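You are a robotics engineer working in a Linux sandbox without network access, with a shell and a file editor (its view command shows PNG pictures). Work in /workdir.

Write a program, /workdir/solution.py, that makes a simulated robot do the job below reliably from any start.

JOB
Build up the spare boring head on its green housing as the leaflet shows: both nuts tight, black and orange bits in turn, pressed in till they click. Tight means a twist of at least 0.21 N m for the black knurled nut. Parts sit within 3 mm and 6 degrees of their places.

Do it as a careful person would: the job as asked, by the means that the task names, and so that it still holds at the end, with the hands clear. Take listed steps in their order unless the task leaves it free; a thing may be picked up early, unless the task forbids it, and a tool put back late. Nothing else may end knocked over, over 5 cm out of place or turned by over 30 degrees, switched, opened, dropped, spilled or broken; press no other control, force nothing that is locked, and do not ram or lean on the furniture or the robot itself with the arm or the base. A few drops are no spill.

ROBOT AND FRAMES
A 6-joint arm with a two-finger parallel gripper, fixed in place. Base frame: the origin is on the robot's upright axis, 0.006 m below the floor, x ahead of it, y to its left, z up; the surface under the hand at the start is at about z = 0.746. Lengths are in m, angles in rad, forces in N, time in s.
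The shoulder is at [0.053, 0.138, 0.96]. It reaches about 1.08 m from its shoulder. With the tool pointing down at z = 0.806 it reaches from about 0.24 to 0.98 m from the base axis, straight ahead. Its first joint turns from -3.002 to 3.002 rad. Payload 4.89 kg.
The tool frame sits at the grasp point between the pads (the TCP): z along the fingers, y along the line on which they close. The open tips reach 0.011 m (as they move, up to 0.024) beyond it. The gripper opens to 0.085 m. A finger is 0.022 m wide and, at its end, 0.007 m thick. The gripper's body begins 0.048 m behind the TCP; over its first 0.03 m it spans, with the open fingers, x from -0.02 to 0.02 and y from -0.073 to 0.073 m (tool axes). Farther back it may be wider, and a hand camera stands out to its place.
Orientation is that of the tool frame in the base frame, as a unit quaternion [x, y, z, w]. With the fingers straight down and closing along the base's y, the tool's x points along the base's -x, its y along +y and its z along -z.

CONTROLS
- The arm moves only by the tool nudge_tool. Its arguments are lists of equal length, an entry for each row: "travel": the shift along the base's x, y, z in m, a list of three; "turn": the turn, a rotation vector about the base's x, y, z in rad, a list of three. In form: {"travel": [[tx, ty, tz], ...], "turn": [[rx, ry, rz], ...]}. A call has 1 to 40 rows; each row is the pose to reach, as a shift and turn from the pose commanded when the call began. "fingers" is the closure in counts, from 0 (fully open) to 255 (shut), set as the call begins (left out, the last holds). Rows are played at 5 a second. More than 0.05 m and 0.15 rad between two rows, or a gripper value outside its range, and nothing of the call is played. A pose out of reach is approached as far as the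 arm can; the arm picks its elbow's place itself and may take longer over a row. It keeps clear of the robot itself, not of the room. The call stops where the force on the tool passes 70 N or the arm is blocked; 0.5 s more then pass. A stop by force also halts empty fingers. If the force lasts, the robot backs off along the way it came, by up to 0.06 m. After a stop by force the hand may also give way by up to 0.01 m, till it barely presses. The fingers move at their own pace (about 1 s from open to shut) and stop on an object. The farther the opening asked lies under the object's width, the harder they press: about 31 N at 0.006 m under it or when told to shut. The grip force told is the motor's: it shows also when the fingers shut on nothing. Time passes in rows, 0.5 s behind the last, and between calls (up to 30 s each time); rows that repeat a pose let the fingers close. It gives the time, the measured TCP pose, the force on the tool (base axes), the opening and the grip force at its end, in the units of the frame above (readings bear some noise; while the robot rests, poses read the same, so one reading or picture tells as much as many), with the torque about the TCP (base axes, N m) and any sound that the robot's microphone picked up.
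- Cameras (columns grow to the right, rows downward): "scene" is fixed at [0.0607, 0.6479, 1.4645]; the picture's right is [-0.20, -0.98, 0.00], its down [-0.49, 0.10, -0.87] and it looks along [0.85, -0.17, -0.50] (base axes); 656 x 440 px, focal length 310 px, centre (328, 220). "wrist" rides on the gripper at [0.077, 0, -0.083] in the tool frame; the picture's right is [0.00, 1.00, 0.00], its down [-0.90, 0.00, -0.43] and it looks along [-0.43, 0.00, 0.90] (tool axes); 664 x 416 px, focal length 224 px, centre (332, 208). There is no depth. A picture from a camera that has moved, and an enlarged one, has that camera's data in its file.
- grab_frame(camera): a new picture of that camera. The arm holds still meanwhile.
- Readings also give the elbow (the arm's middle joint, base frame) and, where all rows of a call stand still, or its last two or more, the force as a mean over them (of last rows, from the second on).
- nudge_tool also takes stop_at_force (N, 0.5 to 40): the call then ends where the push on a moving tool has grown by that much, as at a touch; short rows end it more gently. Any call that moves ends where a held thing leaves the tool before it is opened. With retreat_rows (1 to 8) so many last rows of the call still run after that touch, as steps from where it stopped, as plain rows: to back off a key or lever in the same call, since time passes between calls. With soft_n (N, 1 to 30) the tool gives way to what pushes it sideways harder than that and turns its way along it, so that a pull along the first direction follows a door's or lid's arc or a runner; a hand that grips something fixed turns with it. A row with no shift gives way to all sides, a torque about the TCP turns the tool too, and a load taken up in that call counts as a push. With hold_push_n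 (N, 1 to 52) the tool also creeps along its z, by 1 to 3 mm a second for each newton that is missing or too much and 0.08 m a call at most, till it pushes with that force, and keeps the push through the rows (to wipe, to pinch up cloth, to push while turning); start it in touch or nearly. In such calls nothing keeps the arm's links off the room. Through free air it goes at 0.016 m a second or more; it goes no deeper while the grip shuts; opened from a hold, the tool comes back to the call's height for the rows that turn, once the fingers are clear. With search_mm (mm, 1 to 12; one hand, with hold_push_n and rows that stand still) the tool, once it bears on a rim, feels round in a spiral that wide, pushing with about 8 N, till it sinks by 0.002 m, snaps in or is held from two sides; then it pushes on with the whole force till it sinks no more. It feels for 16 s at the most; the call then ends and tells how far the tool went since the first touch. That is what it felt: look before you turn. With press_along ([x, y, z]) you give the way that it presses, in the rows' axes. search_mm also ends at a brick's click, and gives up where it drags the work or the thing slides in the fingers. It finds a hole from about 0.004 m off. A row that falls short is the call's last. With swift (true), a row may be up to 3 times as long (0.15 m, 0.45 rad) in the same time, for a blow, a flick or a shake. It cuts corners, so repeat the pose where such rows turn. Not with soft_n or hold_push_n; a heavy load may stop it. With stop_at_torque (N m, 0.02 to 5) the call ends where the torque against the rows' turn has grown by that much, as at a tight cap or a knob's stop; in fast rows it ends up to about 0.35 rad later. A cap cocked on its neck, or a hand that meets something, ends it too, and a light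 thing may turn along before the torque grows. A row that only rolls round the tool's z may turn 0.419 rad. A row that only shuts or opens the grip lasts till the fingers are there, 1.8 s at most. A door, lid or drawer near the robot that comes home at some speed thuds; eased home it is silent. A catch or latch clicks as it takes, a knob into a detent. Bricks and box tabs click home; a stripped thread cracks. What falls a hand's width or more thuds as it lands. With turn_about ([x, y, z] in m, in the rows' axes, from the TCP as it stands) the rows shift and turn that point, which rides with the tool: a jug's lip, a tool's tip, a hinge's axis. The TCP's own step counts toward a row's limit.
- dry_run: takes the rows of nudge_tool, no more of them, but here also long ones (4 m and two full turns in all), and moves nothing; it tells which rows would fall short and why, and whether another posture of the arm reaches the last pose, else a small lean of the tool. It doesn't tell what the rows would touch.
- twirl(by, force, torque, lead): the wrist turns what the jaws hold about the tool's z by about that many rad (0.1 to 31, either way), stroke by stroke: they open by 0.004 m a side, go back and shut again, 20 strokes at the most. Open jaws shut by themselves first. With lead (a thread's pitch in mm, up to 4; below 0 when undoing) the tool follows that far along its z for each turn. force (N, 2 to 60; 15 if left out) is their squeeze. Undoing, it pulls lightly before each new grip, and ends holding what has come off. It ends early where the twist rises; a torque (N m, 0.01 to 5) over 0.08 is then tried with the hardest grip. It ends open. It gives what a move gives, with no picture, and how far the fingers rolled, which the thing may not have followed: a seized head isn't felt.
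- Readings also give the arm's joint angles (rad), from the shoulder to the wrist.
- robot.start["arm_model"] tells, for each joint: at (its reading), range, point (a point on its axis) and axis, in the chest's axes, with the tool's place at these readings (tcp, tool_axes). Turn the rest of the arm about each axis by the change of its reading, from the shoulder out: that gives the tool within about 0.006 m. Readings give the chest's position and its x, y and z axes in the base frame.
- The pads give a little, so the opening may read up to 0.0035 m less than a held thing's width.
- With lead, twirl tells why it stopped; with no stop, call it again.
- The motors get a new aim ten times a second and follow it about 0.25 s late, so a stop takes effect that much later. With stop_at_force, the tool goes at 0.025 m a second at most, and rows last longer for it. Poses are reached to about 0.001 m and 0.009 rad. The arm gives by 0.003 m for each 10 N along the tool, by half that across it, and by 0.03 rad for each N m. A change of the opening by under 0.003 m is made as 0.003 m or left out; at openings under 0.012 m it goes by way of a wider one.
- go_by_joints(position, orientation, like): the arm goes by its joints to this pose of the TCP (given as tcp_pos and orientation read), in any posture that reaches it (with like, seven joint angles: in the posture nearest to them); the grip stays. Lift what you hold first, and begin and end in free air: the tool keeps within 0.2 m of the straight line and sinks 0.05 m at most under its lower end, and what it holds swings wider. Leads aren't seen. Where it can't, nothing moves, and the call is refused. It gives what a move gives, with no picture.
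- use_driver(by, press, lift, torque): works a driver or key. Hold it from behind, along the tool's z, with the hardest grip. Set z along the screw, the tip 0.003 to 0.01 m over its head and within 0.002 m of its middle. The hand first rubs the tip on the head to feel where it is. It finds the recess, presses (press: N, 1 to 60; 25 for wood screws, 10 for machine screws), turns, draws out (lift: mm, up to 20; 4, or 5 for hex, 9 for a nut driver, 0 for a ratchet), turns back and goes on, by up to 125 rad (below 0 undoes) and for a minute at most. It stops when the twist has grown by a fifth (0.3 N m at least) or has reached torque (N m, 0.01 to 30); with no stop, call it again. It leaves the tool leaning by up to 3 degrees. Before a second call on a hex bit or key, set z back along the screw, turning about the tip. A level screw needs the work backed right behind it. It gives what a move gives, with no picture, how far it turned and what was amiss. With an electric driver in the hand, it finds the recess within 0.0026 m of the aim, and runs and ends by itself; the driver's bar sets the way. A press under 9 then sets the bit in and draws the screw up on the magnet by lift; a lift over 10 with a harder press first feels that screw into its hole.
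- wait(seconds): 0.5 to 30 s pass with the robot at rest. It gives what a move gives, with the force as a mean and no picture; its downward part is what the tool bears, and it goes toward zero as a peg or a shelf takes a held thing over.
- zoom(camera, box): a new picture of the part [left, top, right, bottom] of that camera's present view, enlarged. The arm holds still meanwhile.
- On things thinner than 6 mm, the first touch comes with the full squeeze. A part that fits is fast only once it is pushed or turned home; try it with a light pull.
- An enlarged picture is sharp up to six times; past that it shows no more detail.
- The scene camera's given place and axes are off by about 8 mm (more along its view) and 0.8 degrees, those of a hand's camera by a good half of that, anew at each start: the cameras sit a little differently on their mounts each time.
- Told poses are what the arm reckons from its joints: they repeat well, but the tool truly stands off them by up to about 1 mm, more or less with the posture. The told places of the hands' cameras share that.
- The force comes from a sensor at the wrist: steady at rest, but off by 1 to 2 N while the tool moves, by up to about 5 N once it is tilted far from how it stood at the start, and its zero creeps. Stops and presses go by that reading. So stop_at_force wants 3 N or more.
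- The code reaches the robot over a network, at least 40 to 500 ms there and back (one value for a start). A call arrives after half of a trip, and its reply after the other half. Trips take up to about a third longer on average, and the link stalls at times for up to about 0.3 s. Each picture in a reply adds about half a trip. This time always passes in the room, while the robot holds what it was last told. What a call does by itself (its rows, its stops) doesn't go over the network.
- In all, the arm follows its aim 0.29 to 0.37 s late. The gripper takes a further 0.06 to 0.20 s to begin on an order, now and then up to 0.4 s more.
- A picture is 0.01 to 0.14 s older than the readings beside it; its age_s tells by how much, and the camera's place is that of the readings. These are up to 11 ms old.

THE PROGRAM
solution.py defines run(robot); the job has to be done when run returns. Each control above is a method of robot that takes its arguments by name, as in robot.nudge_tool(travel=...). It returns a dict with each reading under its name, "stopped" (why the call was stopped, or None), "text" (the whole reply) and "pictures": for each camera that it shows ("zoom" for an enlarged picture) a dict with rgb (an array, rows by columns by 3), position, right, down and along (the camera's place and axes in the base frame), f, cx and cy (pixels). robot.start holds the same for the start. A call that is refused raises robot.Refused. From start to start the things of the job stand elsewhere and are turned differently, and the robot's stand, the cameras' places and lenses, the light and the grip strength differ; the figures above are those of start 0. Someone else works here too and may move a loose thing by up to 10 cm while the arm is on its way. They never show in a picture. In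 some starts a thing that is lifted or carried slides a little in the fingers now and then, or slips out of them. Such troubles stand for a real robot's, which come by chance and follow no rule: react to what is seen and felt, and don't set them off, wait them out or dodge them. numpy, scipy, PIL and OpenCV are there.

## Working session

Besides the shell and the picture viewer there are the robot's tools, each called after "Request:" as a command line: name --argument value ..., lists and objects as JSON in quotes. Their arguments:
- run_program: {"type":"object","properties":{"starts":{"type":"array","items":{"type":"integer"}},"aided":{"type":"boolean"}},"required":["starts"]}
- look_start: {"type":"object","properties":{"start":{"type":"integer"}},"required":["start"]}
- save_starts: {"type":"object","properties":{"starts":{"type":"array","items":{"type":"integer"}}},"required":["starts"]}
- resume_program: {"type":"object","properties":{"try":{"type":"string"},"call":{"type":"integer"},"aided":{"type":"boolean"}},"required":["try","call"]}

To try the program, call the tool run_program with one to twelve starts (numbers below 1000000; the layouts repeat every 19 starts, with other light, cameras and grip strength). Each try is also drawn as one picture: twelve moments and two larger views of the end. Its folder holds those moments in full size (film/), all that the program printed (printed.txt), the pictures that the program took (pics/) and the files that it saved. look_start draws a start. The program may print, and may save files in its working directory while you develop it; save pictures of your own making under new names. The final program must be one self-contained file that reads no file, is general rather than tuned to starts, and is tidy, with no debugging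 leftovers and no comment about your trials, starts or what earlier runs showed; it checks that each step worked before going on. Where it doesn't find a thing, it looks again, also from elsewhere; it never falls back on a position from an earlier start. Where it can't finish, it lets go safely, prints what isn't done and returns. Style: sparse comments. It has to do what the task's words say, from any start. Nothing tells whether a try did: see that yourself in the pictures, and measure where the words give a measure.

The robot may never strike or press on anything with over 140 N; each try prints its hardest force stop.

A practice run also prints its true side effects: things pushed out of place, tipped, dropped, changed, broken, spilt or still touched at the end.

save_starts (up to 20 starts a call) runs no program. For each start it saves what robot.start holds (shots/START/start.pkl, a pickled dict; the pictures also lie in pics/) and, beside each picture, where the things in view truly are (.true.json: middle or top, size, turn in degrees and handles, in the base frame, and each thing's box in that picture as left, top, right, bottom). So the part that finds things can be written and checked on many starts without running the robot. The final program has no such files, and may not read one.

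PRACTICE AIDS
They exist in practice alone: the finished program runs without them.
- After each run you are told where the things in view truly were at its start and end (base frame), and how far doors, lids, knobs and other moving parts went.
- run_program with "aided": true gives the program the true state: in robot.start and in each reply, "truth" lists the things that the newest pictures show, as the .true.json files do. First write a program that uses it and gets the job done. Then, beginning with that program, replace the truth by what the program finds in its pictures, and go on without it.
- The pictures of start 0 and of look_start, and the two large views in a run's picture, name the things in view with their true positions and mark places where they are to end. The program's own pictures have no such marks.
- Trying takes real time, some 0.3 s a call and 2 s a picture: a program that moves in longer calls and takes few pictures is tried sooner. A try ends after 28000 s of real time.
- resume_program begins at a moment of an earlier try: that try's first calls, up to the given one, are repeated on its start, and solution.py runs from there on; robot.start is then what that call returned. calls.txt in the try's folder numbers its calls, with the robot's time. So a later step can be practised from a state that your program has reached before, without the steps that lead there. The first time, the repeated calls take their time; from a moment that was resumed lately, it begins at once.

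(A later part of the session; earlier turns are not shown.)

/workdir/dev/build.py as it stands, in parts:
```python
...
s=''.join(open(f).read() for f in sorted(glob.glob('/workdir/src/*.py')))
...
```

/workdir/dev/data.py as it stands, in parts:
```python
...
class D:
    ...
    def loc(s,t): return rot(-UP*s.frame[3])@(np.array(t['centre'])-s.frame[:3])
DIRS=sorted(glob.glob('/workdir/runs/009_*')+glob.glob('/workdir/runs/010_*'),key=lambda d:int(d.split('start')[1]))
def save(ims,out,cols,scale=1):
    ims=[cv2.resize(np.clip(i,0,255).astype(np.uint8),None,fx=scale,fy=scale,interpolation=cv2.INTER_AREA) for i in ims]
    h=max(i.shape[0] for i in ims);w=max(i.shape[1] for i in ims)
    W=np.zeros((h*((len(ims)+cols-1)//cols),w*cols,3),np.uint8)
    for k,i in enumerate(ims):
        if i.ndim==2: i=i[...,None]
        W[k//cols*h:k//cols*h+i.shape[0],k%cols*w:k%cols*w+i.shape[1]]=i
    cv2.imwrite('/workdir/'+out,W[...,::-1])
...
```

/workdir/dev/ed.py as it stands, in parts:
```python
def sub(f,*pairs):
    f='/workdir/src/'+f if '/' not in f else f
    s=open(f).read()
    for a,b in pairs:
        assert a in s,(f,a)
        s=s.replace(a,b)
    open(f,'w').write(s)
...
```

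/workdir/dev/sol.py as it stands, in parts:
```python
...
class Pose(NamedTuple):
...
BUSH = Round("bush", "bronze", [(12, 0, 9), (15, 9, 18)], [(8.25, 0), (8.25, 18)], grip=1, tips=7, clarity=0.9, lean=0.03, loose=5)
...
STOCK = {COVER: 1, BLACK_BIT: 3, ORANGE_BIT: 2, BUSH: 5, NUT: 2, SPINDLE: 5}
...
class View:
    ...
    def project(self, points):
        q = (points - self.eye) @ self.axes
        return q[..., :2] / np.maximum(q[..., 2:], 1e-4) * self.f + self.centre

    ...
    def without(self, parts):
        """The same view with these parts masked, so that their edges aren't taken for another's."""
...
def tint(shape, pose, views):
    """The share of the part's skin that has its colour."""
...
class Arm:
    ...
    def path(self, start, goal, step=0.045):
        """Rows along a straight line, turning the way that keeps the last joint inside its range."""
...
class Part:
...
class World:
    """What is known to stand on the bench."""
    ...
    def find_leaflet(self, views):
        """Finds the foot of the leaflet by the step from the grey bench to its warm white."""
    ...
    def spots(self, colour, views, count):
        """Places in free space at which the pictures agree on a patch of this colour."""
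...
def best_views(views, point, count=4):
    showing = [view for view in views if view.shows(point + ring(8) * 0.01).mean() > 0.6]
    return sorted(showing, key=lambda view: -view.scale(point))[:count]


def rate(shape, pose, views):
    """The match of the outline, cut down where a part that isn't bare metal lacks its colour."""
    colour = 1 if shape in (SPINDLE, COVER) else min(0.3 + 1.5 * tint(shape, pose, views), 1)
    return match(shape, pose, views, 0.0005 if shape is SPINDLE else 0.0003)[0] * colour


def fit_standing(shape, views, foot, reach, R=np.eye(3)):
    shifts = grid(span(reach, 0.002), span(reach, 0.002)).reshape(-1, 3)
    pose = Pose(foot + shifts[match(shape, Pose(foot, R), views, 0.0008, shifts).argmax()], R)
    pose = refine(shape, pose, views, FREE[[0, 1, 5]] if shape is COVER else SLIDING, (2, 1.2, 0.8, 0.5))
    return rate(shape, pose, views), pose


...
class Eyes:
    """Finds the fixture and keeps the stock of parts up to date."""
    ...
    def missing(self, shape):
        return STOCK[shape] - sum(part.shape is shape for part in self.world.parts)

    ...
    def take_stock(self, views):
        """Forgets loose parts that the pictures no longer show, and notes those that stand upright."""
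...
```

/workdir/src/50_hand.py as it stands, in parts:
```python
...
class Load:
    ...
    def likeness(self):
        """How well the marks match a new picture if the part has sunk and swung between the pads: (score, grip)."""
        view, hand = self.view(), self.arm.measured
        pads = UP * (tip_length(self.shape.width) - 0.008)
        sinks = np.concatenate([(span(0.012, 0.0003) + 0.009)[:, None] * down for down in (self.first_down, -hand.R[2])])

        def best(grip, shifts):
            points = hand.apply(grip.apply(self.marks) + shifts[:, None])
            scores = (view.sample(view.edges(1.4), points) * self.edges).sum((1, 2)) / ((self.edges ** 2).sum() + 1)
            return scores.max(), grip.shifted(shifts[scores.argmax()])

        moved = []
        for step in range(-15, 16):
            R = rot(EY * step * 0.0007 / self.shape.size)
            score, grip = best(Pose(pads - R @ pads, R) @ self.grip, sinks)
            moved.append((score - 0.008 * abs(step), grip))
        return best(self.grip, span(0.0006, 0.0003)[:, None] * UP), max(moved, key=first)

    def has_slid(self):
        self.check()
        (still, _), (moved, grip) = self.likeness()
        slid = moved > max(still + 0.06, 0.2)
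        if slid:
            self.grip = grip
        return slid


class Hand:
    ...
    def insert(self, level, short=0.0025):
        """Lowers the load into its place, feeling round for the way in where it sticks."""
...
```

```bash
cd /workdir; cat src/60_eyes.py src/70_job.py
```

```text
class Eyes:
    """Finds the fixture and keeps the stock of parts up to date."""

    def __init__(self, arm, world, hand):
        self.arm, self.world, self.hand = arm, world, hand

    def look(self, target, radius, distance, yaw=np.pi / 2, pitch=0.0, ahead=0.01):
        """A picture of the target from as near the wanted direction as the arm manages."""
        if self.arm.width < 0.08:
            self.arm.set_fingers(FULLY_OPEN)
        changes = product(span(2.8, 0.35), span(0.75, 0.15))
        for turn, nod in sorted(changes, key=lambda change: 0.6 * abs(change[0]) + abs(change[1])):
            R = tool(yaw + turn, pitch + nod)
            pose = self.hand.raised(Pose(target - R @ (ahead, 0, distance), R), TRAVEL_FLOOR)
            if self.arm.posture(pose)[0] and self.hand.clearance([pose]) > 0.012 and self.hand.travel(pose):
                return self.arm.close_up(target, radius)
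        return None

    def locate_fixture(self):
        arm = self.arm
        all_round = span(np.pi, 0.052)
        for shift in ((0, 0, 0.1), (-0.1, 0.15, 0), (0.1, -0.3, 0), (0, 0.15, 0)):
            score, frame = find_fixture(arm.view("scene"), all_round)
            if score < 0.45:
                score, frame = find_fixture(arm.view(), all_round)
            if score > 0.45:
                break
            arm.shift(np.array(shift))
        else:
            raise GiveUp("the green housing wasn't found")
        arm.frame = frame
        arm.go(Pose(np.array([0, -0.04, 0.3]), tool(np.pi / 2)), fingers=0)
        _, arm.frame = find_fixture(arm.view().place(np.zeros(4), arm.mount), frame[3] + span(0.16, 0.02))

    def calibrate(self):
        """Sees the bores from all round, to fix both the bench frame and the camera's seat on the hand."""
        arm, sightings = self.arm, []

        def misfit(x):
            errors = [(view.place(x[:4], x[4:]).on_level(pixels, holes[:, 2]) - holes)[:, :2].ravel() / MM
                      for view, holes, pixels in sightings]
            return np.concatenate(errors + [15 * x[4:], [15 * (x[2] - ROUGH_BENCH_Z)]])

        def sight(view, shifts, yaws):
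            rims = [fit_hole(view, guess, BORE_RADIUS) for guess in match_holes(view, BORES, BORE_RADIUS, shifts, yaws)]
            found = [k for k, rim in enumerate(rims) if rim is not None]
            if len(found) >= 3:
                sightings.append((view, BORES[found], view.project(np.array([rims[k] for k in found]))))
                x = least_squares(misfit, np.r_[arm.frame, arm.mount], loss="soft_l1", f_scale=0.3, x_scale=MM).x
                arm.frame, arm.mount = x[:4], x[4:]

        far = grid(span(0.04, 0.002), span(0.03, 0.002), span(0.04, 0.008)), span(0.06, 0.02)
        near = grid(span(0.012, 0.001), span(0.012, 0.001)), [0]
        sight(arm.close_up(BORES[2], 0.09), *far)
        for along, yaw, pitch, distance, ahead in CALIBRATION_LOOKS:
            view = self.look(BORES[2] + EX * along, 0.075, distance, np.radians(yaw), pitch, ahead)
            if view:
                sight(view, *(near if sightings else far))
        if len(sightings) < 6 or np.median(abs(misfit(np.r_[arm.frame, arm.mount]))) > 0.35:
            raise GiveUp("the housing's bores couldn't be measured")

    def survey(self, targets):
        views = [self.look(np.array([x, y, 0]), 0.195, 0.26, ahead=0.04) for x, y, *_ in targets]
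        return [view for view in views if view]

    def missing(self, shape):
        return STOCK[shape] - sum(part.shape is shape for part in self.world.parts)

    def admit(self, shape, fits):
        for score, pose in sorted(fits, key=first, reverse=True):
            if score > SURE and self.missing(shape) and self.world.has_room(shape, pose):
                self.world.parts.append(Part(shape, pose))

    def unexplained(self, views):
        return [view.without(self.world.parts) for view in views]

    def take_stock(self, views):
        """Forgets loose parts that the pictures no longer show, and notes those that stand upright."""
        world = self.world
        for part in [part for part in world.parts if not part.fitted]:
            near = best_views(views, part.middle)
            if len(near) > 1 and rate(part.shape, refine(part.shape, part.pose, near, SLIDING, (1, 1)), near) < 0.55:
                world.parts.remove(part)
        for shape in filter(self.missing, STOCK):
            feet = [RAILS] if shape is COVER else [] if shape in (NUT, BUSH) else list(RACK_FEET)
            reaches = [0.002] * len(feet)
            if shape in (SPINDLE, NUT, BUSH):
                feet += [at_height(spot, 0) for spot in world.spots(shape.colour, views, 35)]
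            masked = self.unexplained(views)
            sights = [best_views(masked, foot + shape.middle) for foot in feet]
            self.admit(shape, [fit_standing(shape, near, foot, reach)
                               for foot, near, reach in zip(feet, sights, reaches + [0.012] * 35) if len(near) > 1])

    def inspect(self, shape, middle):
        """Fits a part that may lie in any way, from close pictures round it; gives a score and its pose."""
        outward = np.arctan2(*(middle - self.arm.shoulder)[1::-1])
        views = [self.look(middle, shape.size * 0.7 + 0.035, 0.1 + shape.size / 2, outward + turn, -0.1)
                 for turn in (-1.5, 0, 1.5)]
        views = self.unexplained([view for view in views if view])
        if len(views) < 2:
            return 0, None
        score, pose = fit_anyhow(shape, views, middle, self.world)
        if pose.tilt < 0.1 and abs(pose.p[2]) < 0.0025 and shape is not COVER:
            return fit_standing(shape, views, at_height(pose.p, 0), 0.002)
        return score, pose

    def hunt(self, shape, views):
        """Looks for parts that have fallen over or lie on something."""
        masked = self.unexplained(views)
        sights = [(spot, best_views(masked, spot, 3)) for spot in self.world.spots(shape.colour, views, 10)]
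        fits = [fit_anyhow(shape, near, spot, self.world) for spot, near in sights if len(near) > 1]
        for score, pose in sorted(fits, key=first, reverse=True)[:3]:
            if score > 0.45 and self.missing(shape) and self.world.has_room(shape, pose):
                self.admit(shape, [self.inspect(shape, pose.apply(shape.middle))])

    def search(self, views):
        self.take_stock(views)
        for shape in filter(self.missing, STOCK):
            self.hunt(shape, views)

    def search_near(self, place):
        targets = [np.clip(place[:2] + offset, (-0.36, -0.1), (0.3, 0.16))
                   for offset in ((-0.09, -0.04), (0, 0.07), (0.09, -0.04))]
        self.search(self.survey(targets))
        if any(map(self.missing, STOCK)):
            self.search(self.survey(SURVEY))

    def heights(self, seats):
        """For each seat, the pose of the part that stands in it or just over it, or None."""
        poses = []
        for group in [[seat] for seat in seats] if seats[0].shape is NUT else [seats]:
            middles = np.array([seat.foot + seat.shape.middle for seat in group])
            radius = 0.4 * np.ptp(middles[:, 0]) + 0.7 * group[0].shape.size + 0.015
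            views = [self.look(middles.mean(0), radius, 0.13, yaw, -0.3) for yaw in (1.1, 2.04)]
            views = [view for view in views if view]
            if not views:
                raise GiveUp("the housing can't be seen")
            for seat in group:
                shifts = grid(span(0.001, 0.0005), span(0.001, 0.0005), np.arange(-0.003, 0.04, 0.0005)).reshape(-1, 3)
                pose = Pose(seat.foot + shifts[match(seat.shape, Pose(seat.foot), views, shifts=shifts).argmax()])
                pose = refine(seat.shape, pose, views, FREE if seat.shape is COVER else FREE[:3], (0.8, 0.5, 0.5))
                poses.append(pose if rate(seat.shape, pose, views) > 0.5 else None)
        return poses


@dataclass(eq=False)
class Seat:
    """The place of a part's foot, how far over it the part first meets something, and where the fingers stop."""
    shape: object
    foot: np.ndarray
    entry: float
    short: float = 0.0
    part: Part = None
    done: bool = False


class Job:
    def __init__(self, robot):
        self.arm, self.world = Arm(robot), World()
        self.hand = Hand(self.arm, self.world)
        self.eyes = Eyes(self.arm, self.world, self.hand)
        self.steps = [
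            [Seat(SPINDLE, at_height(bore, 0.020), 0.018) for bore in BORES[::-1]],
            [Seat(COVER, UP * 0.052, 0.038, 0.002)],
            [Seat(NUT, at_height(stud, 0.062), 0.012, 0.007) for stud in STUDS],
            [Seat(BUSH, at_height(bore, 0.053), 0.037, 0.007) for bore in BORES],
            [Seat((BLACK_BIT, ORANGE_BIT)[k % 2], at_height(bore, 0.072), 0.018) for k, bore in enumerate(BORES)]]

    def build(self):
        self.eyes.locate_fixture()
        self.eyes.calibrate()
        views = self.eyes.survey(SURVEY)
        self.world.find_leaflet(views)
        self.eyes.search(views)
        for seats in self.steps:
            self.fill(seats)

    def fill(self, seats):
        for _ in range(len(seats) + 10):
            seat = next((seat for seat in seats if not seat.done), None)
            try:
                if seat:
                    self.install(seat)
                elif self.review(seats):
                    return
            except Mishap as mishap:
                print(f"Trying again: {mishap}.")
                self.recover(seats)
        raise GiveUp("too many attempts went wrong")

    def recover(self, seats):
        place = self.arm.pose.p
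        self.let_go()
        if any(flat_distance(place, seat.foot) < 0.08 for seat in seats):
            self.review(seats)
        if any(map(self.eyes.missing, STOCK)):
            self.eyes.search_near(place)

    def let_go(self):
        """Empties the hand without dropping anything, and lifts it clear."""
        arm, hand = self.arm, self.hand
        if hand.load and arm.width > 0.004 and hand.load.pose.p[2] > 0.03:
            hand.park()
        arm.set_fingers(min(max(arm.width, 0.02) + 0.008, FULLY_OPEN))
        hand.load = None
        hand.rise(0.1)

    def review(self, seats):
        """Looks whether the parts sit in their seats; True if all are done."""
        for seat, pose in zip(seats, self.eyes.heights(seats)):
            if seat.part in self.world.parts:
                self.world.parts.remove(seat.part)
            seat.part = Part(seat.shape, pose, fitted=True) if pose and self.eyes.missing(seat.shape) else None
            if seat.part:
                self.world.parts.append(seat.part)
            home = bool(seat.part) and abs(pose.apply(seat.shape.cloud) - seat.shape.cloud - seat.foot).max() < 0.0025
            seat.done = home and (seat.done or seat.shape in (SPINDLE, COVER, BUSH))
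        return all(seat.done for seat in seats)

    def install(self, seat):
        hand = self.hand
        self.arm.heard.clear()
        if seat.shape in (SPINDLE, COVER, BUSH) or not seat.part:
            self.fetch(seat)
            if not hand.insert(seat.foot[2], seat.shape.loose):
                raise Mishap(f"the {seat.shape.name} didn't go in")
        if seat.shape is NUT:
            self.tighten(seat)
        elif seat.shape in (BLACK_BIT, ORANGE_BIT):
            self.press_home(seat)
        else:
            self.leave(seat)
        seat.part.pose, seat.done = Pose(seat.foot), True
        hand.rise(seat.foot[2] + seat.shape.height + 0.01)

    def leave(self, seat):
        seat.part = self.hand.release()
        seat.part.fitted = True

    def fetch(self, seat):
        """Brings a part to its seat, setting it down and taking it anew until the grip suits."""
        part, seat.part = seat.part or self.next_loose(seat.shape), None
        for _ in range(5):
            self.pick(part)
            place = Pose(seat.foot + UP * seat.short)
            if self.hand.load.lean < seat.shape.lean + 0.03 and self.hand.bring([place], seat.entry - seat.short):
                return
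            part = self.hand.park()
        raise Mishap(f"the {seat.shape.name} couldn't be gripped in a useful way")

    def next_loose(self, shape):
        for offset in ((0, 0), (0.05, 0.04), None):
            loose = [part for part in self.world.parts if part.shape is shape and not part.fitted]
            plans = [(part, *plan) for part in loose for plan in islice(self.hand.grasps(part), 1)]
            rooms = [(min(self.hand.clearance([grasp], opening, [part]), 0.009) + 0.001 * part.pose.tilt
                      - 0.001 * flat_distance(part.middle, self.arm.shoulder), part)
                     for part, grasp, opening in plans]
            if rooms:
                return max(rooms, key=first)[1]
            if offset:
                self.eyes.search(self.eyes.survey(np.add(SURVEY, offset)))
        raise GiveUp(f"no {shape.name} was found where the hand can take it")

    def pick(self, part):
        arm, hand, shape = self.arm, self.hand, part.shape
        standing = part.pose.tilt < 0.003 / shape.size
        if standing:
            level = min((0, RACK_FEET[0, 2], RAILS[2]), key=lambda z: abs(z - part.pose.p[2]))
            foot = at_height(part.middle, level if abs(level - part.pose.p[2]) < 0.0025 else part.pose.p[2])
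            part.pose = Pose(foot, spin(np.arctan2(part.pose.R[1, 0], part.pose.R[0, 0])))
        elif part.guessed:
            self.world.parts.remove(part)
            score, part.pose = self.eyes.inspect(shape, part.middle)
            if score < SURE:
                raise Mishap(f"the {shape.name} is no longer where it was")
            self.world.parts.append(part)
        for _ in range(3):
            grasp, before = self.approach(part), part.pose
            views = [arm.close_up(part.middle, min(shape.size + 0.025, 0.1))]
            score, part.pose = (fit_standing(shape, views, before.p, 0.008, before.R) if standing
                                else (rate(shape, refine(shape, before, views, SLIDING, (1, 1)), views), before))
            if score < 0.6:
                break
            if flat_distance(part.pose.p, before.p) < 0.0025:
                return hand.take(part, part.pose @ before.inverse() @ grasp)
        self.world.parts.remove(part)
        raise Mishap(f"the {shape.name} is no longer where it was")

    def approach(self, part):
        """Brings the open fingers over the part; gives the grasp that lies below them."""
        floor = max(part.pose.apply(part.shape.cloud)[:, 2].max() + 0.02, TRAVEL_FLOOR)
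        for grasp, self.hand.opening in islice(self.hand.grasps(part), 20):
            self.arm.set_fingers(self.hand.opening)
            if self.hand.travel(self.hand.raised(grasp, floor), grasp):
                return grasp
        self.world.parts.remove(part)
        raise Mishap(f"the hand can't get at the {part.shape.name}")

    def straddle(self, seat, tips, opening):
        """Brings the empty fingers down either side of a part that stands in its seat."""
        arm, hand = self.arm, self.hand
        options = [(0, Pose(at_height(seat.foot, tips + tip_length(opening)), tool(yaw))) for yaw in (0, np.pi)]
        arm.set_fingers(opening)
        for goal, _ in hand.ranked(options, seat.shape.width, without=[seat.part]):
            if hand.travel(goal.shifted(UP * 0.045)):
                return hand.follow(arm.path(arm.pose, goal, 0.01), stop_at_force=8)
        raise GiveUp(f"the hand can't get at the {seat.shape.name}")

    def tighten(self, seat):
        arm, hand = self.arm, self.hand
        lowest = seat.foot[2] + 0.008
        if hand.load:
            seat.part, hand.load = Part(NUT, hand.load.pose, fitted=True), None
            self.world.parts.append(seat.part)
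        else:
            self.straddle(seat, lowest + 0.002, 0.04)
        for turn in (6, 20, 20, 20, 20, 20):
            arm.take(arm.robot.twirl(by=turn, lead=1.5, torque=NUT_TWIST), adopt=True)
            stopped = arm.reply["stopped"]
            arm.go(Pose(at_height(seat.foot, lowest + 0.002 + tip_length(NUT.width)), tool(lean_and_yaw(arm.pose.R)[1])))
            if stopped and self.bears_twist():
                return
        raise Mishap("the nut didn't come tight")

    def bears_twist(self):
        """Grips the nut hard and turns slowly; True if the twist that is asked for comes about."""
        arm = self.arm
        roll = arm.posture(arm.pose)[1]
        arm.go(Pose(arm.pose.p, spin(max(roll - 2, 0)) @ arm.pose.R))
        arm.set_fingers(0)
        start = arm.pose
        free = arm.play([Pose(start.p, spin(-0.03 * k) @ start.R) for k in range(1, 21)], stop_at_torque=NUT_TWIST)
        arm.set_fingers(0.038)
        return not free

    def press_home(self, seat):
        """Presses a bit in till it clicks: by its collar first, then with the fingertips on its shoulder."""
        arm, hand = self.arm, self.hand
        if hand.load:
            hand.lower(seat.foot[2], force=18)
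            self.leave(seat)
        for force in (30, 40, 50):
            if any(sound in heard for heard in arm.heard for sound in ("snap", "click")):
                return
            self.straddle(seat, seat.foot[2] + 0.046, 0.02)
            arm.set_fingers(0)
            arm.play([arm.pose] * 12, hold_push_n=force)
            arm.set_fingers(0.02)
        if arm.measured.p[2] - tip_length(0.006) > seat.foot[2] + 0.038:
            raise Mishap("the bit didn't click in")

    def withdraw(self):
        self.let_go()
        self.hand.rise(0.18)
        self.hand.travel(Pose(np.array([0, -0.1, 0.28]), tool(np.pi / 2)))


def run(robot):
    job = Job(robot)
    try:
        job.build()
    except (GiveUp, Mishap, robot.Refused) as reason:
        print(f"Stopping: {reason}.")
    try:
        job.withdraw()
    except (GiveUp, Mishap, robot.Refused) as reason:
        print(f"The hand couldn't be cleared: {reason}.")
    left = Counter(seat.shape.name for seats in job.steps for seat in seats if not seat.done)
    print("Not fitted: " + ", ".join(f"{count} x {name}" for name, count in left.items()) if left
          else "The boring head is built up.")
```

```bash
cd /workdir; cat dev/build.py dev/rec.py dev/trace.py dev/data.py dev/t15.py dev/ed.py; ls runs; ls runs/* | head -50
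```

```text
import glob,sys
s=''.join(open(f).read() for f in sorted(glob.glob('/workdir/src/*.py')))
open('/workdir/dev/sol.py','w').write(s)
if len(sys.argv)>1:
    for f in sys.argv[1:]:
        if f!='final': s+='\n\n'+open(f).read()
    open('/workdir/solution.py','w').write(s)
# ---- development only ----
import pickle as _pickle, traceback as _tb, time as _time, os as _os
REPLAY = None
BUDGET = 1700
class Recorder:
    def __init__(s, robot, replay=None):
        s._r = robot; s.Refused = robot.Refused; s.start = robot.start; s.events = []; s.queue = []; s.t = 0
        if replay:
            ev = load_events(replay[0]); s.start = ev[0][2]; s.queue = [e for e in ev[1:] if e[0] != 'note'][:replay[1]]
        s.events.append(('start', {}, s._pack(s.start)))
    def _pack(s, r):
        r = dict(r)
        r['pictures'] = {k: dict(p, rgb=cv2.imencode('.png', p['rgb'], [cv2.IMWRITE_PNG_COMPRESSION, 1])[1]) for k, p in (r.get('pictures') or {}).items()}
        return r
    def note(s, tag, **kw): s.events.append(('note', tag, kw))
    def __getattr__(s, name):
        def call(**kw):
            if s.queue:
                n, k, r = s.queue.pop(0)
                assert n == name, ('replay diverged', len(s.events), n, name)
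                if 'travel' in k and (len(k['travel']) != len(kw['travel']) or not np.allclose(k['travel'], kw['travel'], atol=1e-3)): print('replay differs at', s.n())
            else:
                if s.t > BUDGET: raise RuntimeError('dev budget')
                r = getattr(s._r, name)(**kw)
            s.events.append((name, kw, s._pack(r))); s.t = r.get('time', s.t)
            if r.get('truth'): s.truth = r['truth']
            if r.get('heard'): dbg('HEARD', r['heard'])
            if r.get('stopped') and 'as much as was asked' not in r['stopped']: dbg('STOPPED', r['stopped'][:150])
            for k in r:
                if k.startswith('out of reach'): dbg('SHORT', k, r[k])
            return r
        return call
    def n(s): return sum(e[0] != 'note' for e in s.events) - 1
def load_events(path):
    ev = _pickle.load(open(path, 'rb'))
    for e in ev:
        if e[0] != 'note':
            for p in e[2]['pictures'].values(): p['rgb'] = cv2.imdecode(p['rgb'], cv2.IMREAD_COLOR)
    return ev
_REC = None
def _f(x):
    if isinstance(x, Pose): return '(%s ax %s)' % (np.round(x.p * 1000, 1), np.round(x.R[:, 2], 3))
    if isinstance(x, (float, np.floating, np.ndarray)): return str(np.round(x, 4))
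    return str(x)
_LOG = []
def dbg(*a):
    _LOG.append('[%d %.0fs] ' % (_REC.n(), _REC.t) + ' '.join(_f(x) for x in a))
    if _os.environ.get('OFFLINE'): print(_LOG[-1])
_run = run
def run(robot):
    global _REC
    np.set_printoptions(suppress=True, linewidth=200)
    _REC = Recorder(robot, REPLAY)
    t0 = _time.process_time()
    try:
        _run(_REC)
    except Exception:
        print(_tb.format_exc()[-1500:])
    finally:
        print('calls', _REC.n(), 'time', _REC.t, 'cpu', round(_time.process_time() - t0))
        if not _os.environ.get('OFFLINE'):
            _pickle.dump(_REC.events, open('events.pkl', 'wb')); open('dbg.txt', 'w').write('\n'.join(_LOG) + '\n')
def _trace(cls, name, show=None, pre=None):
    f = getattr(cls, name)
    def g(self, *a, **k):
        if pre: dbg('>', name, *pre(self, *a, **k))
        r = f(self, *a, **k)
        if show: dbg(name, *show(self, r, *a, **k))
        return r
    setattr(cls, name, g)
def _hp(p):
    if p is None: return 'None'
    l, y = lean_and_yaw(p.R)
    return '(%s yaw %.0f slant %.0f)' % (np.round(p.p * 1000, 1), np.degrees(y), np.degrees(np.linalg.norm(l)))
def _stock(e):
    _REC.note('world', parts=[(p.shape.name, tuple(p.pose), p.fitted) for p in e.world.parts], leaflet=tuple(e.world.leaflet))
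    return [{s.name: e.missing(s) for s in STOCK if e.missing(s)}]
def _cal(s, r): _REC.note('cal', frame=s.arm.frame, mount=s.arm.mount); return s.arm.frame, s.arm.mount * 1000
_trace(Eyes, 'calibrate', _cal)
_trace(Eyes, 'take_stock', lambda s, r, v: ['missing'] + _stock(s))
_trace(Eyes, 'inspect', lambda s, r, sh, m: (sh.name, m, *r, *_stock(s)))
_trace(Eyes, 'heights', lambda s, r, seats: [None if p is None else np.round((p.p - q.foot) * 1000, 1) for p, q in zip(r, seats)] + [np.round(_RATES[-len(seats):], 2)])
def _pk(s, p): _stock(s.eyes); return p.shape.name, p.pose
_trace(Job, 'pick', pre=_pk)
def _tk(s, r, p, g):
    _REC.note('take', shape=p.shape.name, pose=tuple(p.pose), grip=tuple(s.load.grip))
    return round(_RATES[-1], 2), np.round(p.pose.p * 1000, 1), _hp(g), 'clear', round(s.clearance([g], s.opening) * 1000, 1), 'w', s.arm.width, 'grip', np.round(s.load.grip.p * 1000, 1), 'lean %.0f' % np.degrees(s.load.lean)
_trace(Hand, 'take', _tk)
def _sl(s, r):
    (a, _), (b, g) = r
    return ('%.2f %.2f' % (a, b), len(s.marks)) + (('SLID', np.round((g.p - s.grip.p) * 1000, 1), round(np.degrees(rotvec(g.R @ s.grip.R.T)[1]), 1)) if b > max(a + .06, .2) else ())
_trace(Load, 'likeness', _sl)
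_trace(Hand, 'settle', lambda s, r, g, pt: (_hp(g), np.round((s.arm.measured.apply(pt) - g.apply(pt)) * 1000, 1)))
_trace(Hand, 'lower', lambda s, r, level, force=6: (force, 'left %.1f' % (r * 1000), np.round(s.load.pose.p * 1000, 1), np.round(s.arm.force, 1)))
_trace(Hand, 'park', lambda s, r: (r.pose,))
_trace(Job, 'bears_twist', lambda s, r: (r, [(e[2]['ft_torque'][2], e[2]['joint angles'][-1]) for e in _REC.events[-4:] if e[0] != 'note']))
_trace(Job, 'recover', pre=lambda s, seats: ('MISHAP', __import__('sys').exc_info()[1], _hp(s.arm.pose), s.arm.width))
_RATES = []
_rate = rate
def rate(*a):
    _RATES.append(float(_rate(*a))); return _RATES[-1]
import sys,glob,pickle,subprocess
subprocess.run(['python3','/workdir/dev/build.py'])
sys.path.insert(0,'/workdir/dev')
from sol import *
import sol
np.set_printoptions(suppress=True,linewidth=200)
def load_events(path):
    ev = pickle.load(open(path, 'rb'))
    for e in ev:
        if e[0] != 'note':
            for p in e[2]['pictures'].values(): p['rgb'] = cv2.imdecode(p['rgb'], cv2.IMREAD_COLOR)
    return ev
class D:
    def __init__(s,d):
        s.d=d; ev=load_events(d+'/events.pkl'); s.ev=ev; s.survey=[]; s.close=[]; s.all={}
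        for e in ev:
            if e[0]=='note':
                if e[1]=='cal': s.frame,s.mount=e[2]['frame'],e[2]['mount']
                if e[1]=='survey': s.survey.append(View(pic,s.frame,s.mount))
                if e[1]=='close': s.close.append((View(pic,s.frame,s.mount),e[2]['t']))
                if e[1]=='truth': s.T=e[2]['T']
            else:
                for t in e[2].get('truth') or []: s.all[t['name'],tuple(t['centre'])]=t
                for p in e[2]['pictures'].values(): pic=p
    def loc(s,t): return rot(-UP*s.frame[3])@(np.array(t['centre'])-s.frame[:3])
DIRS=sorted(glob.glob('/workdir/runs/009_*')+glob.glob('/workdir/runs/010_*'),key=lambda d:int(d.split('start')[1]))
def save(ims,out,cols,scale=1):
    ims=[cv2.resize(np.clip(i,0,255).astype(np.uint8),None,fx=scale,fy=scale,interpolation=cv2.INTER_AREA) for i in ims]
    h=max(i.shape[0] for i in ims);w=max(i.shape[1] for i in ims)
    W=np.zeros((h*((len(ims)+cols-1)//cols),w*cols,3),np.uint8)
    for k,i in enumerate(ims):
        if i.ndim==2: i=i[...,None]
        W[k//cols*h:k//cols*h+i.shape[0],k%cols*w:k%cols*w+i.shape[1]]=i
    cv2.imwrite('/workdir/'+out,W[...,::-1])
SH={'spindle':SPINDLE,'nut':NUT,'bush':BUSH,'black bor':BLACK_BIT,'orange':ORANGE_BIT,'cover':COVER}
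def shape_of(t): return [v for k,v in SH.items() if k in t['name']][0]
def draw(view,items,im=None,k=1):
    im=cv2.resize(view.rgb.astype(np.uint8),None,fx=k,fy=k,interpolation=cv2.INTER_CUBIC) if im is None else im
    for it in items:
        sh,pose=it[:2]; col=it[2] if len(it)>2 else (255,0,255)
        pts,px,n=seen_outline(sh,pose,view)
        for p,f in zip(px,view.read(view.free,px)):
            if f>.5: cv2.circle(im,tuple((((p+.5)*k-.5)*16).astype(int).tolist()),16,col,-1,cv2.LINE_AA,4)
    return im
def label(im,s): cv2.putText(im,s,(3,14),0,.5,(255,255,0),1); return im
class Run:
    """Pictures of a recorded try by call number."""
    def __init__(s,d):
        s.ev=[];s.notes=[]
        for e in pickle.load(open(d+'/events.pkl','rb')):
            if e[0]=='note':
                s.notes.append((len(s.ev)-1,e[1],e[2]))
                if e[1]=='cal': s.frame,s.mount=e[2]['frame'],e[2]['mount']
            else: s.ev.append(e)
    def reading(s,n):
        while s.ev[n][0]=='dry_run' or 'tcp_pos' not in s.ev[n][2]: n-=1
        return s.ev[n][2]
    def hand(s,n):
        r=s.reading(n); t=spin(-s.frame[3])
        return Pose(t@(r['tcp_pos']-s.frame[:3]),t@Rotation.from_quat(r['orientation']).as_matrix())
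    def view(s,n):
        p=next(iter(s.ev[n][2]['pictures'].values())); p=dict(p,rgb=cv2.imdecode(p['rgb'],1))
        v=View(p,s.frame,s.mount).hide_fingers(s.hand(n),s.reading(n)['width']); v.n=n
        return v
    def views(s,lo,hi): return [s.view(n) for n in range(lo,min(hi+1,len(s.ev))) if s.ev[n][0] in('zoom','grab_frame')]
class FakeArm(Arm):
    """An arm that only pretends, for planning tests."""
    def __init__(s,frame):
        s.frame=frame; s.mount=np.zeros(6); s.heard=[]; s.reply={'chest position':np.array([0,0,.96]),'width':.03}; s.aim=s.to_base(Pose(np.array([0,-.05,.2]),tool(1.57)))
    measured=property(lambda s:s.pose)
    def can_follow(s,poses): return True
    def play(s,poses,**o): s.aim=s.to_base(poses[-1]); return True
    def set_fingers(s,w): s.reply['width']=w
import sys; sys.path.insert(0,'/workdir/dev')
from data import *
import time
for s in (2,9,5):
    r=Run('runs/011_start%d'%s)
    class A:
        measured=property(lambda s:r.hand(s.n))
        def close_up(s,*a): return r.view(s.n)
    a=A(); line=''
    for n,tag,k in r.notes:
        if tag!='load' or n>1200 or s==5 and n>400: continue
        a.n=n
        if not k['search']: L=Load(a,Part(SPINDLE,Pose(*k['hand'])@Pose(*k['grip']))); print(line); line='%d:%d lean %.0f marks %d'%(s,n,np.degrees(L.lean),len(L.marks)); continue
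        t=time.time(); (st,_),(mv,g)=L.likeness(); line+=' | %d %.2f %.2f'%(n,st,mv)
        if mv>max(st+.06,.2):
            line+=' SLID %s %.1f'%(((g.p-L.grip.p)*1000).round(1),np.degrees(rotvec(g.R@L.grip.R.T)[1])); L.grip=g
    print(line,time.time()-t)
def sub(f,*pairs):
    f='/workdir/src/'+f if '/' not in f else f
    s=open(f).read()
    for a,b in pairs:
        assert a in s,(f,a)
        s=s.replace(a,b)
    open(f,'w').write(s)
def between(f,a,b,new):
    f='/workdir/src/'+f if '/' not in f else f
    s=open(f).read(); i=s.index(a); j=s.index(b,i+1) if b else len(s)
    open(f,'w').write(s[:i]+new+s[j:])
002_start0
004_start0
005_start0
006_start0
007_start0
008_start1
008_start2
008_start3
008_start4
009_start1
009_start12
009_start15
009_start9
010_start0
010_start10
010_start11
010_start13
010_start14
010_start2
010_start3
010_start4
010_start5
010_start6
010_start7
010_start8
011_start12
011_start2
011_start5
011_start9
012_start0
012_start1
012_start12
runs/002_start0:
calls.txt
film
film.png
pics
printed.txt
solution.py

runs/004_start0:
calls.txt
film
film.png
log.pkl
pics
printed.txt
solution.py

runs/005_start0:
calls.txt
film
film.png
log.pkl
pics
printed.txt
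solution.py

runs/006_start0:
calls.txt
film
film.png
log.pkl
pics
printed.txt
solution.py

runs/007_start0:
calls.txt
film
film.png
log.pkl
pics
printed.txt
solution.py

runs/008_start1:
calls.txt
film
film.png
pics
printed.txt
```

```bash
cd /workdir; python3 - <<'E'
import sys; sys.path.insert(0,'dev')
from ed import *
sub('50_hand.py',('score - 0.008 * abs(step)','score - 0.015 * abs(step)'),('max(still + 0.06, 0.2)','max(still + 0.1, 0.2)'))
sub('dev/trace.py',('a + .06','a + .1'))
E
python3 dev/t15.py
```

```text
2:88 lean 0 marks 948 | 95 0.63 0.63 | 99 0.67 0.67 | 106 0.50 0.50 | 113 0.61 0.63
2:129 lean 0 marks 773
2:183 lean 98 marks 772 | 190 0.68 0.68 | 194 0.66 0.66
2:224 lean 75 marks 968 | 231 0.63 0.65
2:261 lean 82 marks 837 | 268 0.77 0.77 | 272 0.75 0.76
2:302 lean 75 marks 914
2:345 lean 0 marks 962 | 352 0.69 0.69 | 359 0.02 0.43 SLID [ 2.9 -0.   6.2] 2.1 | 363 0.47 0.47 | 367 0.49 0.49 | 374 0.24 0.40 SLID [1.3 0.  3.2] 1.0 | 378 0.39 0.39
2:414 lean 0 marks 924 | 421 0.70 0.70 | 428 0.63 0.63 | 435 0.54 0.54 | 439 0.48 0.48
2:468 lean 30 marks 906 | 475 0.60 0.60 | 483 0.43 0.43 | 490 0.34 0.34 | 494 0.38 0.38 | 516 0.34 0.53 SLID [ 1.1 -0.  -3.9] 3.1 | 520 0.53 0.53
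2:610 lean 22 marks 993 | 617 0.56 0.56 | 625 0.46 0.46 | 632 0.58 0.58 | 639 0.50 0.50
2:659 lean 37 marks 915 | 667 0.51 0.53 | 671 0.52 0.53
2:700 lean 97 marks 909 | 707 0.79 0.80
2:745 lean 75 marks 924 | 753 0.55 0.59 | 757 0.52 0.59 SLID [-1.2 -0.5  2.4] 0.0
2:789 lean 75 marks 815 | 796 0.70 0.69 | 800 0.74 0.73
2:830 lean 75 marks 975 | 837 0.76 0.76
2:867 lean 83 marks 981 | 874 0.76 0.77 | 878 0.73 0.75
2:913 lean 75 marks 807 | 920 0.74 0.74
2:950 lean 75 marks 801 | 957 0.69 0.68
2:987 lean 75 marks 811 | 994 0.75 0.76
2:1024 lean 75 marks 880 | 1031 0.40 0.56 SLID [ 0.5 -0.   1.7] 0.0 | 1035 0.53 0.53
2:1066 lean 75 marks 820 | 1073 0.76 0.75 | 1080 0.65 0.65
2:1116 lean 37 marks 894 | 1123 0.64 0.63 | 1130 0.49 0.60 SLID [ 0.5  0.1 -0.2] 1.0 | 1134 0.61 0.62 0.19770407676696777

9:100 lean 0 marks 716 | 107 0.71 0.71 | 111 0.71 0.71
9:136 lean 0 marks 690 | 143 0.62 0.62
9:165 lean 0 marks 746 | 172 0.72 0.72 | 176 0.70 0.70 | 180 0.65 0.65
9:209 lean 0 marks 844 | 216 0.49 0.49
9:262 lean 75 marks 824 | 269 0.70 0.70
9:300 lean 75 marks 888 | 307 0.67 0.69
9:341 lean 83 marks 752
9:586 lean 90 marks 987 0.2809419631958008

5:88 lean 0 marks 857 | 95 0.65 0.65 | 99 0.67 0.67
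5:125 lean 0 marks 814 | 132 0.58 0.58 | 139 0.46 0.46 | 143 0.49 0.51
5:169 lean 1 marks 897 | 176 0.56 0.57 | 180 0.59 0.59 | 184 0.51 0.52 | 188 0.48 0.48
5:254 lean 0 marks 896 | 261 0.58 0.58 | 268 0.55 0.55 | 272 0.52 0.52
5:298 lean 0 marks 802 | 305 0.62 0.65 | 312 0.57 0.57 | 319 0.51 0.51 | 326 0.40 0.40 | 333 0.47 0.47 | 337 0.51 0.51 0.17132163047790527
```

```bash
cd /workdir; for i in 8 9 10 11 12 13 14; do echo "== t$i"; head -c 900 dev/t$i.py; echo; done
```

```text
== t8
import sys; sys.path.insert(0,'/workdir/dev')
from data import *
import re,collections
X=[];Y=[];Z=[]
def seg(P,a,b):
    t=np.clip((P-a)@(b-a)/((b-a)@(b-a)),0,1); return np.linalg.norm(P-a-t[...,None]*(b-a),axis=-1).min()
for s in (12,0,1):
    chest,out=pickle.load(open('runs/012_start%d/dry.pkl'%s,'rb'))
    a=Arm.__new__(Arm); a.frame=np.zeros(4); a.reply={'chest position':np.array(chest)}
    for poses,t in out:
        m=re.search(r'short: row ([\d, ]+)',t); bad=[int(x)-1 for x in m.group(1).split(',') if x.strip()] if m else []
        for k,p in enumerate(poses):
            if bad and k>bad[0]: break
            p=Pose(*p); f,roll,pts=a.posture(p)
            if k in bad and 'body' not in t or not f or np.hypot(*p.p[:2])>.62: continue
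            sh=a.shoulder; side=unit(pts[2]-pts[4]); d=pts[4]-sh; L=np.linalg.norm(d)
            ang=np.arccos((L*L+.425**2-.392**2)/(2*L*.425));
== t9
import sys; sys.path.insert(0,'/workdir/dev')
from data import *
import re
a=Arm.__new__(Arm); a.frame=np.zeros(4); a.reply={'chest position':np.array([0,0,.96])}
D=[]
def add(poses,t,tag):
    m=re.search(r'short: row ([\d, ]+)',t); bad=[int(x)-1 for x in m.group(1).split(',') if x.strip()] if m else []
    for k,p in enumerate(poses):
        if bad and (k>bad[0] or k==bad[0] and 'body' not in t): break
        p=Pose(*p); f,roll,pts=a.posture(p)
        sh=a.shoulder; side=unit(pts[2]-pts[4]); d=pts[4]-sh; L=np.linalg.norm(d)
        if L>.81: continue
        ang=np.arccos((L*L+.425**2-.392**2)/(2*L*.425)); el=sh+rot(-side*ang)@unit(d)*.425
        pan=np.arctan2(-side[0],side[1]); fw=np.cross(side,UP)
        D.append([k in bad,tag,pan,np.arctan2((el-sh)@fw,(el-sh)[2]),L,*pts[4],*el,*pts[2],*pts[0],*p.p,*p.R.ravel()])
for s in (12,0,1):
    for poses,t in pickle.load(open('runs/012_
== t10
import sys; sys.path.insert(0,'/workdir/dev')
from data import *
for s,lo,hi in ((5,90,108),(5,172,197),(9,138,152),(9,303,316)):
    ev=pickle.load(open('runs/011_start%d/events.pkl'%s,'rb'))
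    n=-1; aim=np.array(ev[0][2]['tcp_pos']); R=Rotation.from_quat(ev[0][2]['orientation']).as_matrix(); q0=np.zeros(7)
    for e in ev:
        if e[0]=='note': continue
        n+=1
        if e[0]=='nudge_tool':
            aim=aim+e[1]['travel'][-1]; R=rot(e[1]['turn'][-1])@R; r=e[2]; Rm=Rotation.from_quat(r['orientation']).as_matrix()
            q=np.array(r['joint angles'])
            if lo<=n<=hi: print(s,n,len(e[1]['travel']),'cmd',(np.array(e[1]['travel'][-1])*1000).round(1),'err',((r['tcp_pos']-aim)*1000).round(1),(rotvec(Rm@R.T)*1000).round(0),'dq',((q-q0)*1000).round(),np.round(r['ft_force'],0),(r['stopped'] or '')[:20])
            q0=q
            if r['stopped'] or 'hold_push_n' in 
== t11
import sys; sys.path.insert(0,'/workdir/dev')
from data import *
r=Run('runs/011_start12'); V=r.views(38,77)
w=World(); w.find_leaflet(V); e=Eyes(None,w,None); e.take_stock(V)
print((w.spots('bronze',V,90)*1000).round().tolist())
w.parts=[p for p in w.parts if p.shape in (COVER,BLACK_BIT,ORANGE_BIT)]
S=w.spots('bronze',V,90); print((S*1000).round().tolist())
for s in S:
    if flat_distance(s,np.array([.09,-.2,0]))<.03: print(s,fit_standing(BUSH,best_views(V,at_height(s,.01)),at_height(s,0),.012))
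save([v.colours['bronze']*255 for v in V[3:7]],'a.png',2,.6)

== t12
import sys; sys.path.insert(0,'/workdir/dev')
from data import *
ims=[]
for s in (5,9,2,12):
    r=Run('runs/011_start%d'%s)
    for n,tag,k in r.notes:
        if tag!='load' or k['search']: continue
        g=Pose(*k['grip']); h=Pose(*k['hand']); pose=h@g
        if pose.tilt>.03 or abs(pose.p[2])>.001: continue
        pose=Pose(at_height(pose.p,0)); v1=r.view(n); v0=r.views(n-14,n-1)[-1]
        x=unit(at_height(h.R[:,0],0)); y=h.R[:,1]
        out=[]
        for v in (v0,v1):
            sh=grid(span(.0035,.00025),span(.0025,.00025)); S=sh[...,:1]*x+sh[...,1:2]*y
            for grain in (.0003,.00015):
                m=match(SPINDLE,pose,[v],grain,S.reshape(-1,3)); b=pose.shifted(S.reshape(-1,3)[m.argmax()])
                b=refine(SPINDLE,b,[v],SLIDING,(.5,.5))
                out.append('%5.1f %5.1f (%.2f)'%((b.p-pose.p)@x*1000,(b.p-pose.p)@y*1000,m.max()))
            if v is 
== t13
import sys; sys.path.insert(0,'/workdir/dev')
from data import *
items=[]
for s in (5,9,2,12):
    r=Run('runs/011_start%d'%s)
    for n,tag,k in r.notes:
        if tag!='load' or k['search']: continue
        g=Pose(*k['grip']); h=Pose(*k['hand']); pose=h@g
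        if pose.tilt>.03 or abs(pose.p[2])>.001: continue
        items.append((s,n,Pose(at_height(pose.p,0)),h,r.views(n-14,n-1)[-1],r.view(n)))
if __name__=='__main__':
  rs=np.arange(4,9.5,.1); zs=np.arange(66,72,.1); A=0; ims=[]
  sp=ring(64)
  def circ(v,c,r):
    P=c[...,None,:]+sp*np.asarray(r)[...,None,None]; px=v.project(P); t=unit(v.project(P+1e-4*np.cross(UP,sp))-px); nx,ny=t[...,1],-t[...,0]
    e=v.read(v.edges(1),px); return (e[...,0]*(nx*nx-ny*ny)+e[...,1]*2*nx*ny).mean(-1)
  for s,n,pose,h,v0,v1 in items:
    x=unit(at_height(h.R[:,0],0)); y=h.R[:,1]; out=[]
    for v in (v0,v1):
        C=(pose.p+UP*.069+grid(span(.
== t14
import sys; sys.path.insert(0,'/workdir/dev')
from t13 import *
sp=ring(64);E=[]
for s,n,pose,h,v0,v1 in items:
    x=unit(at_height(h.R[:,0],0)); y=h.R[:,1]; out=[]; v=v0
    C=(pose.p+UP*.0687+grid(span(.004,.0001),span(.004,.0001))).reshape(-1,3)
    m=(v.sample(v.grey,C[:,None]+sp*.0054)-v.sample(v.grey,C[:,None]+sp*.005)).clip(-.3,.3).mean(1); c=C[m.argmax()]
    r0,a=fit_standing(SPINDLE,[v],pose.p+(.001,-.0007,0),.008)
    S=grid(span(.003,.00025),span(.003,.00025)).reshape(-1,3)
    m=match(SPINDLE,a,[v],.0003,S); b=a.shifted(S[m.argmax()]); b2=refine(SPINDLE,b,[v],SLIDING,(.5,.5))
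    E.append([(q.p-c)@d*1000 for q in (a,b,b2) for d in (x,y)])
    print(s,n,np.round(E[-1],1),round(r0,2),round(rate(SPINDLE,b2,[v]),2))
print(np.mean(E,0).round(2),np.std(E,0).round(2))
```

```bash
cd /workdir; cat > dev/t16.py <<'E'
import sys; sys.path.insert(0,'/workdir/dev')
from data import *
import time
W={}
for d in DIRS:
    r=D(d); t=time.time()
    V=r.survey
    w=World(); w.find_leaflet(V); e=Eyes(None,w,None)
    sc=[]
    oa=Eyes.admit
    def adm(s,shape,fits):
        n=s.missing(shape); sc.append(shape.name[:7]+str(np.round(sorted([f[0] for f in fits],reverse=True)[max(n-2,0):n+2],2))); oa(s,shape,fits)
    e.admit=lambda sh,f: adm(e,sh,f)
    e.take_stock(V)
    print(d[-12:],len(V),{s.name:e.missing(s) for s in STOCK if e.missing(s)},' '.join(sc[3:]),'%.0fs'%(time.time()-t))
    W[int(d.split('start')[1])]=(r.frame,tuple(w.leaflet),[(p.shape.name,tuple(p.pose)) for p in w.parts])
pickle.dump(W,open('dev/worlds.pkl','wb'))
E
timeout 570 python3 dev/t16.py
```

```text
s/010_start0 10 {} bush[1.01 1.01 1.   0.23] nut[1.03 1.02 0.38 0.33] spindle[1.08 1.07 0.29 0.27] 6s
s/009_start1 10 {} bush[0.98 0.97 0.31 0.11] nut[0.99 0.98 0.48 0.42] spindle[1.03 1.01 0.31 0.25] 6s
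s/010_start2 10 {} bush[1.03 1.01 1.   0.21] nut[1.08 1.04 0.42 0.41] spindle[1.09 0.95 0.31 0.3 ] 6s
s/010_start3 10 {} bush[1.04 1.02 1.02 1.02] nut[1.14 1.07 0.43 0.35] spindle[1.09 0.99 0.31 0.3 ] 6s
s/010_start4 10 {} bush[1.02 1.02 1.01 0.1 ] nut[1.09 1.08 0.38 0.37] spindle[1.02 0.92 0.31 0.29] 6s
s/010_start5 10 {} bush[1.03 1.03 1.02 0.06] nut[1.11 1.09 0.48 0.43] spindle[1.08 1.03 0.34 0.28] 6s
s/010_start6 10 {} bush[1.02 1.01 0.98 0.14] nut[1.05 0.99 0.39 0.38] spindle[0.9  0.9  0.42 0.3 ] 6s
s/010_start7 10 {} bush[1.03 1.03 1.01 1.  ] nut[1.07 1.07 0.47 0.46] spindle[1.04 0.98 0.98 0.33] 6s
s/010_start8 10 {} bush[1.06 1.04 1.04 1.03] nut[1.13 1.12 0.48 0.45] spindle[1.03 1.   0.33 0.33] 6s
s/009_start9 10 {'spindle': 1} bush[0.99 0.99 0.08 0.07] nut[1.04 1.03 0.42 0.38] spindle[0.91 0.38 0.38 0.33] 5s
/010_start10 10 {} bush[1.01 1.   0.84 0.15] nut[1.04 0.91 0.33 0.28] spindle[0.88 0.85 0.31 0.29] 6s
/010_start11 10 {} bush[1.01 0.97 0.1  0.1 ] nut[1.07 1.03 0.41 0.36] spindle[1.15 0.95 0.34 0.3 ] 6s
/009_start12 10 {} bush[1.02 0.97 0.06 0.05] nut[1.14 1.13 0.47 0.39] spindle[1.04 1.02 0.44 0.31] 5s
/010_start13 10 {} bush[0.92 0.91 0.11 0.11] nut[0.92 0.92 0.43 0.39] spindle[0.92 0.88 0.45 0.43] 6s
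/010_start14 10 {'bush': 1} bush[0.99 0.54 0.08 0.06] nut[1.09 1.06 0.35 0.34] spindle[1.03 0.99 0.62 0.44] 6s
/009_start15 10 {'spindle': 1} bush[1.04 1.03 1.03 1.03] nut[1.09 1.07 0.46 0.39] spindle[0.84 0.32 0.32 0.31] 6s
```

```bash
cd /workdir; cat > dev/t17.py <<'E'
import sys; sys.path.insert(0,'/workdir/dev')
from data import *
r=D('runs/010_start14')
W=pickle.load(open('dev/worlds.pkl','rb'))
print(W[14][1][0])
for k,t in r.all.items():
    if 'bush' in t['name']: print(t['name'],(r.loc(t)*1000).round(),t.get('size'))
print([(p[0]*1000).round() for n,p in W[14][2] if n=='bush'])
E
python3 dev/t17.py
```

```text
[0.025 0.201 0.   ]
bronze bush [311.  59.   9.] [0.03, 0.03, 0.018]
bronze bush [288. 148.   9.] [0.03, 0.03, 0.018]
bronze bush [ 178. -167.    9.] [0.03, 0.03, 0.018]
bronze bush [166.  14.   9.] [0.03, 0.03, 0.018]
bronze bush [138. 153.   9.] [0.03, 0.03, 0.018]
[array([289., 148.,   0.]), array([ 178., -167.,    0.]), array([139., 153.,   0.]), array([311.,  60.,   0.])]
```

```bash
cd /workdir; cat >> dev/t17.py <<'E'
w=World(); w.leaflet=Pose(*W[14][1]); N={s.name:s for s in STOCK}; w.parts=[Part(N[n],Pose(*p)) for n,p in W[14][2]]
foot=np.array([.166,.014,0])
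M=[v.without(w.parts) for v in r.survey]
near=best_views(M,foot+BUSH.middle); print(len(near),fit_standing(BUSH,near,foot,.012)[0],[round(rate(BUSH,Pose(foot),[v]),2) for v in near],[round(tint(BUSH,Pose(foot),[v]),2) for v in near])
print((w.spots('bronze',r.survey,35)*1000).round().tolist())
ims=[]
for v in best_views(r.survey,foot+BUSH.middle,6):
    c=v.project(foot).astype(int); im=np.pad(v.rgb,((60,60),(60,60),(0,0)))[c[1]:c[1]+120,c[0]:c[0]+120]; ims.append(cv2.resize(im,None,fx=2.5,fy=2.5))
save(ims,'a.png',3)
E
python3 dev/t17.py | tail -2
```

```text
4 0.9305332123555738 [np.float64(0.81), np.float64(0.64), np.float64(0.3), np.float64(0.93)] [np.float64(0.43), np.float64(0.21), np.float64(0.0), np.float64(0.99)]
[[-536.0, 79.0, 14.0], [-532.0, -21.0, 14.0], [-528.0, 35.0, 14.0], [-532.0, 51.0, 14.0], [-496.0, -1.0, 70.0], [-516.0, 11.0, 30.0], [-480.0, -13.0, 95.0], [160.0, 7.0, 30.0], [128.0, -25.0, 95.0], [92.0, -37.0, 14.0], [172.0, -21.0, 70.0], [8.0, -37.0, 14.0], [188.0, -21.0, 95.0], [-452.0, 31.0, 95.0], [72.0, -61.0, 95.0]]
```

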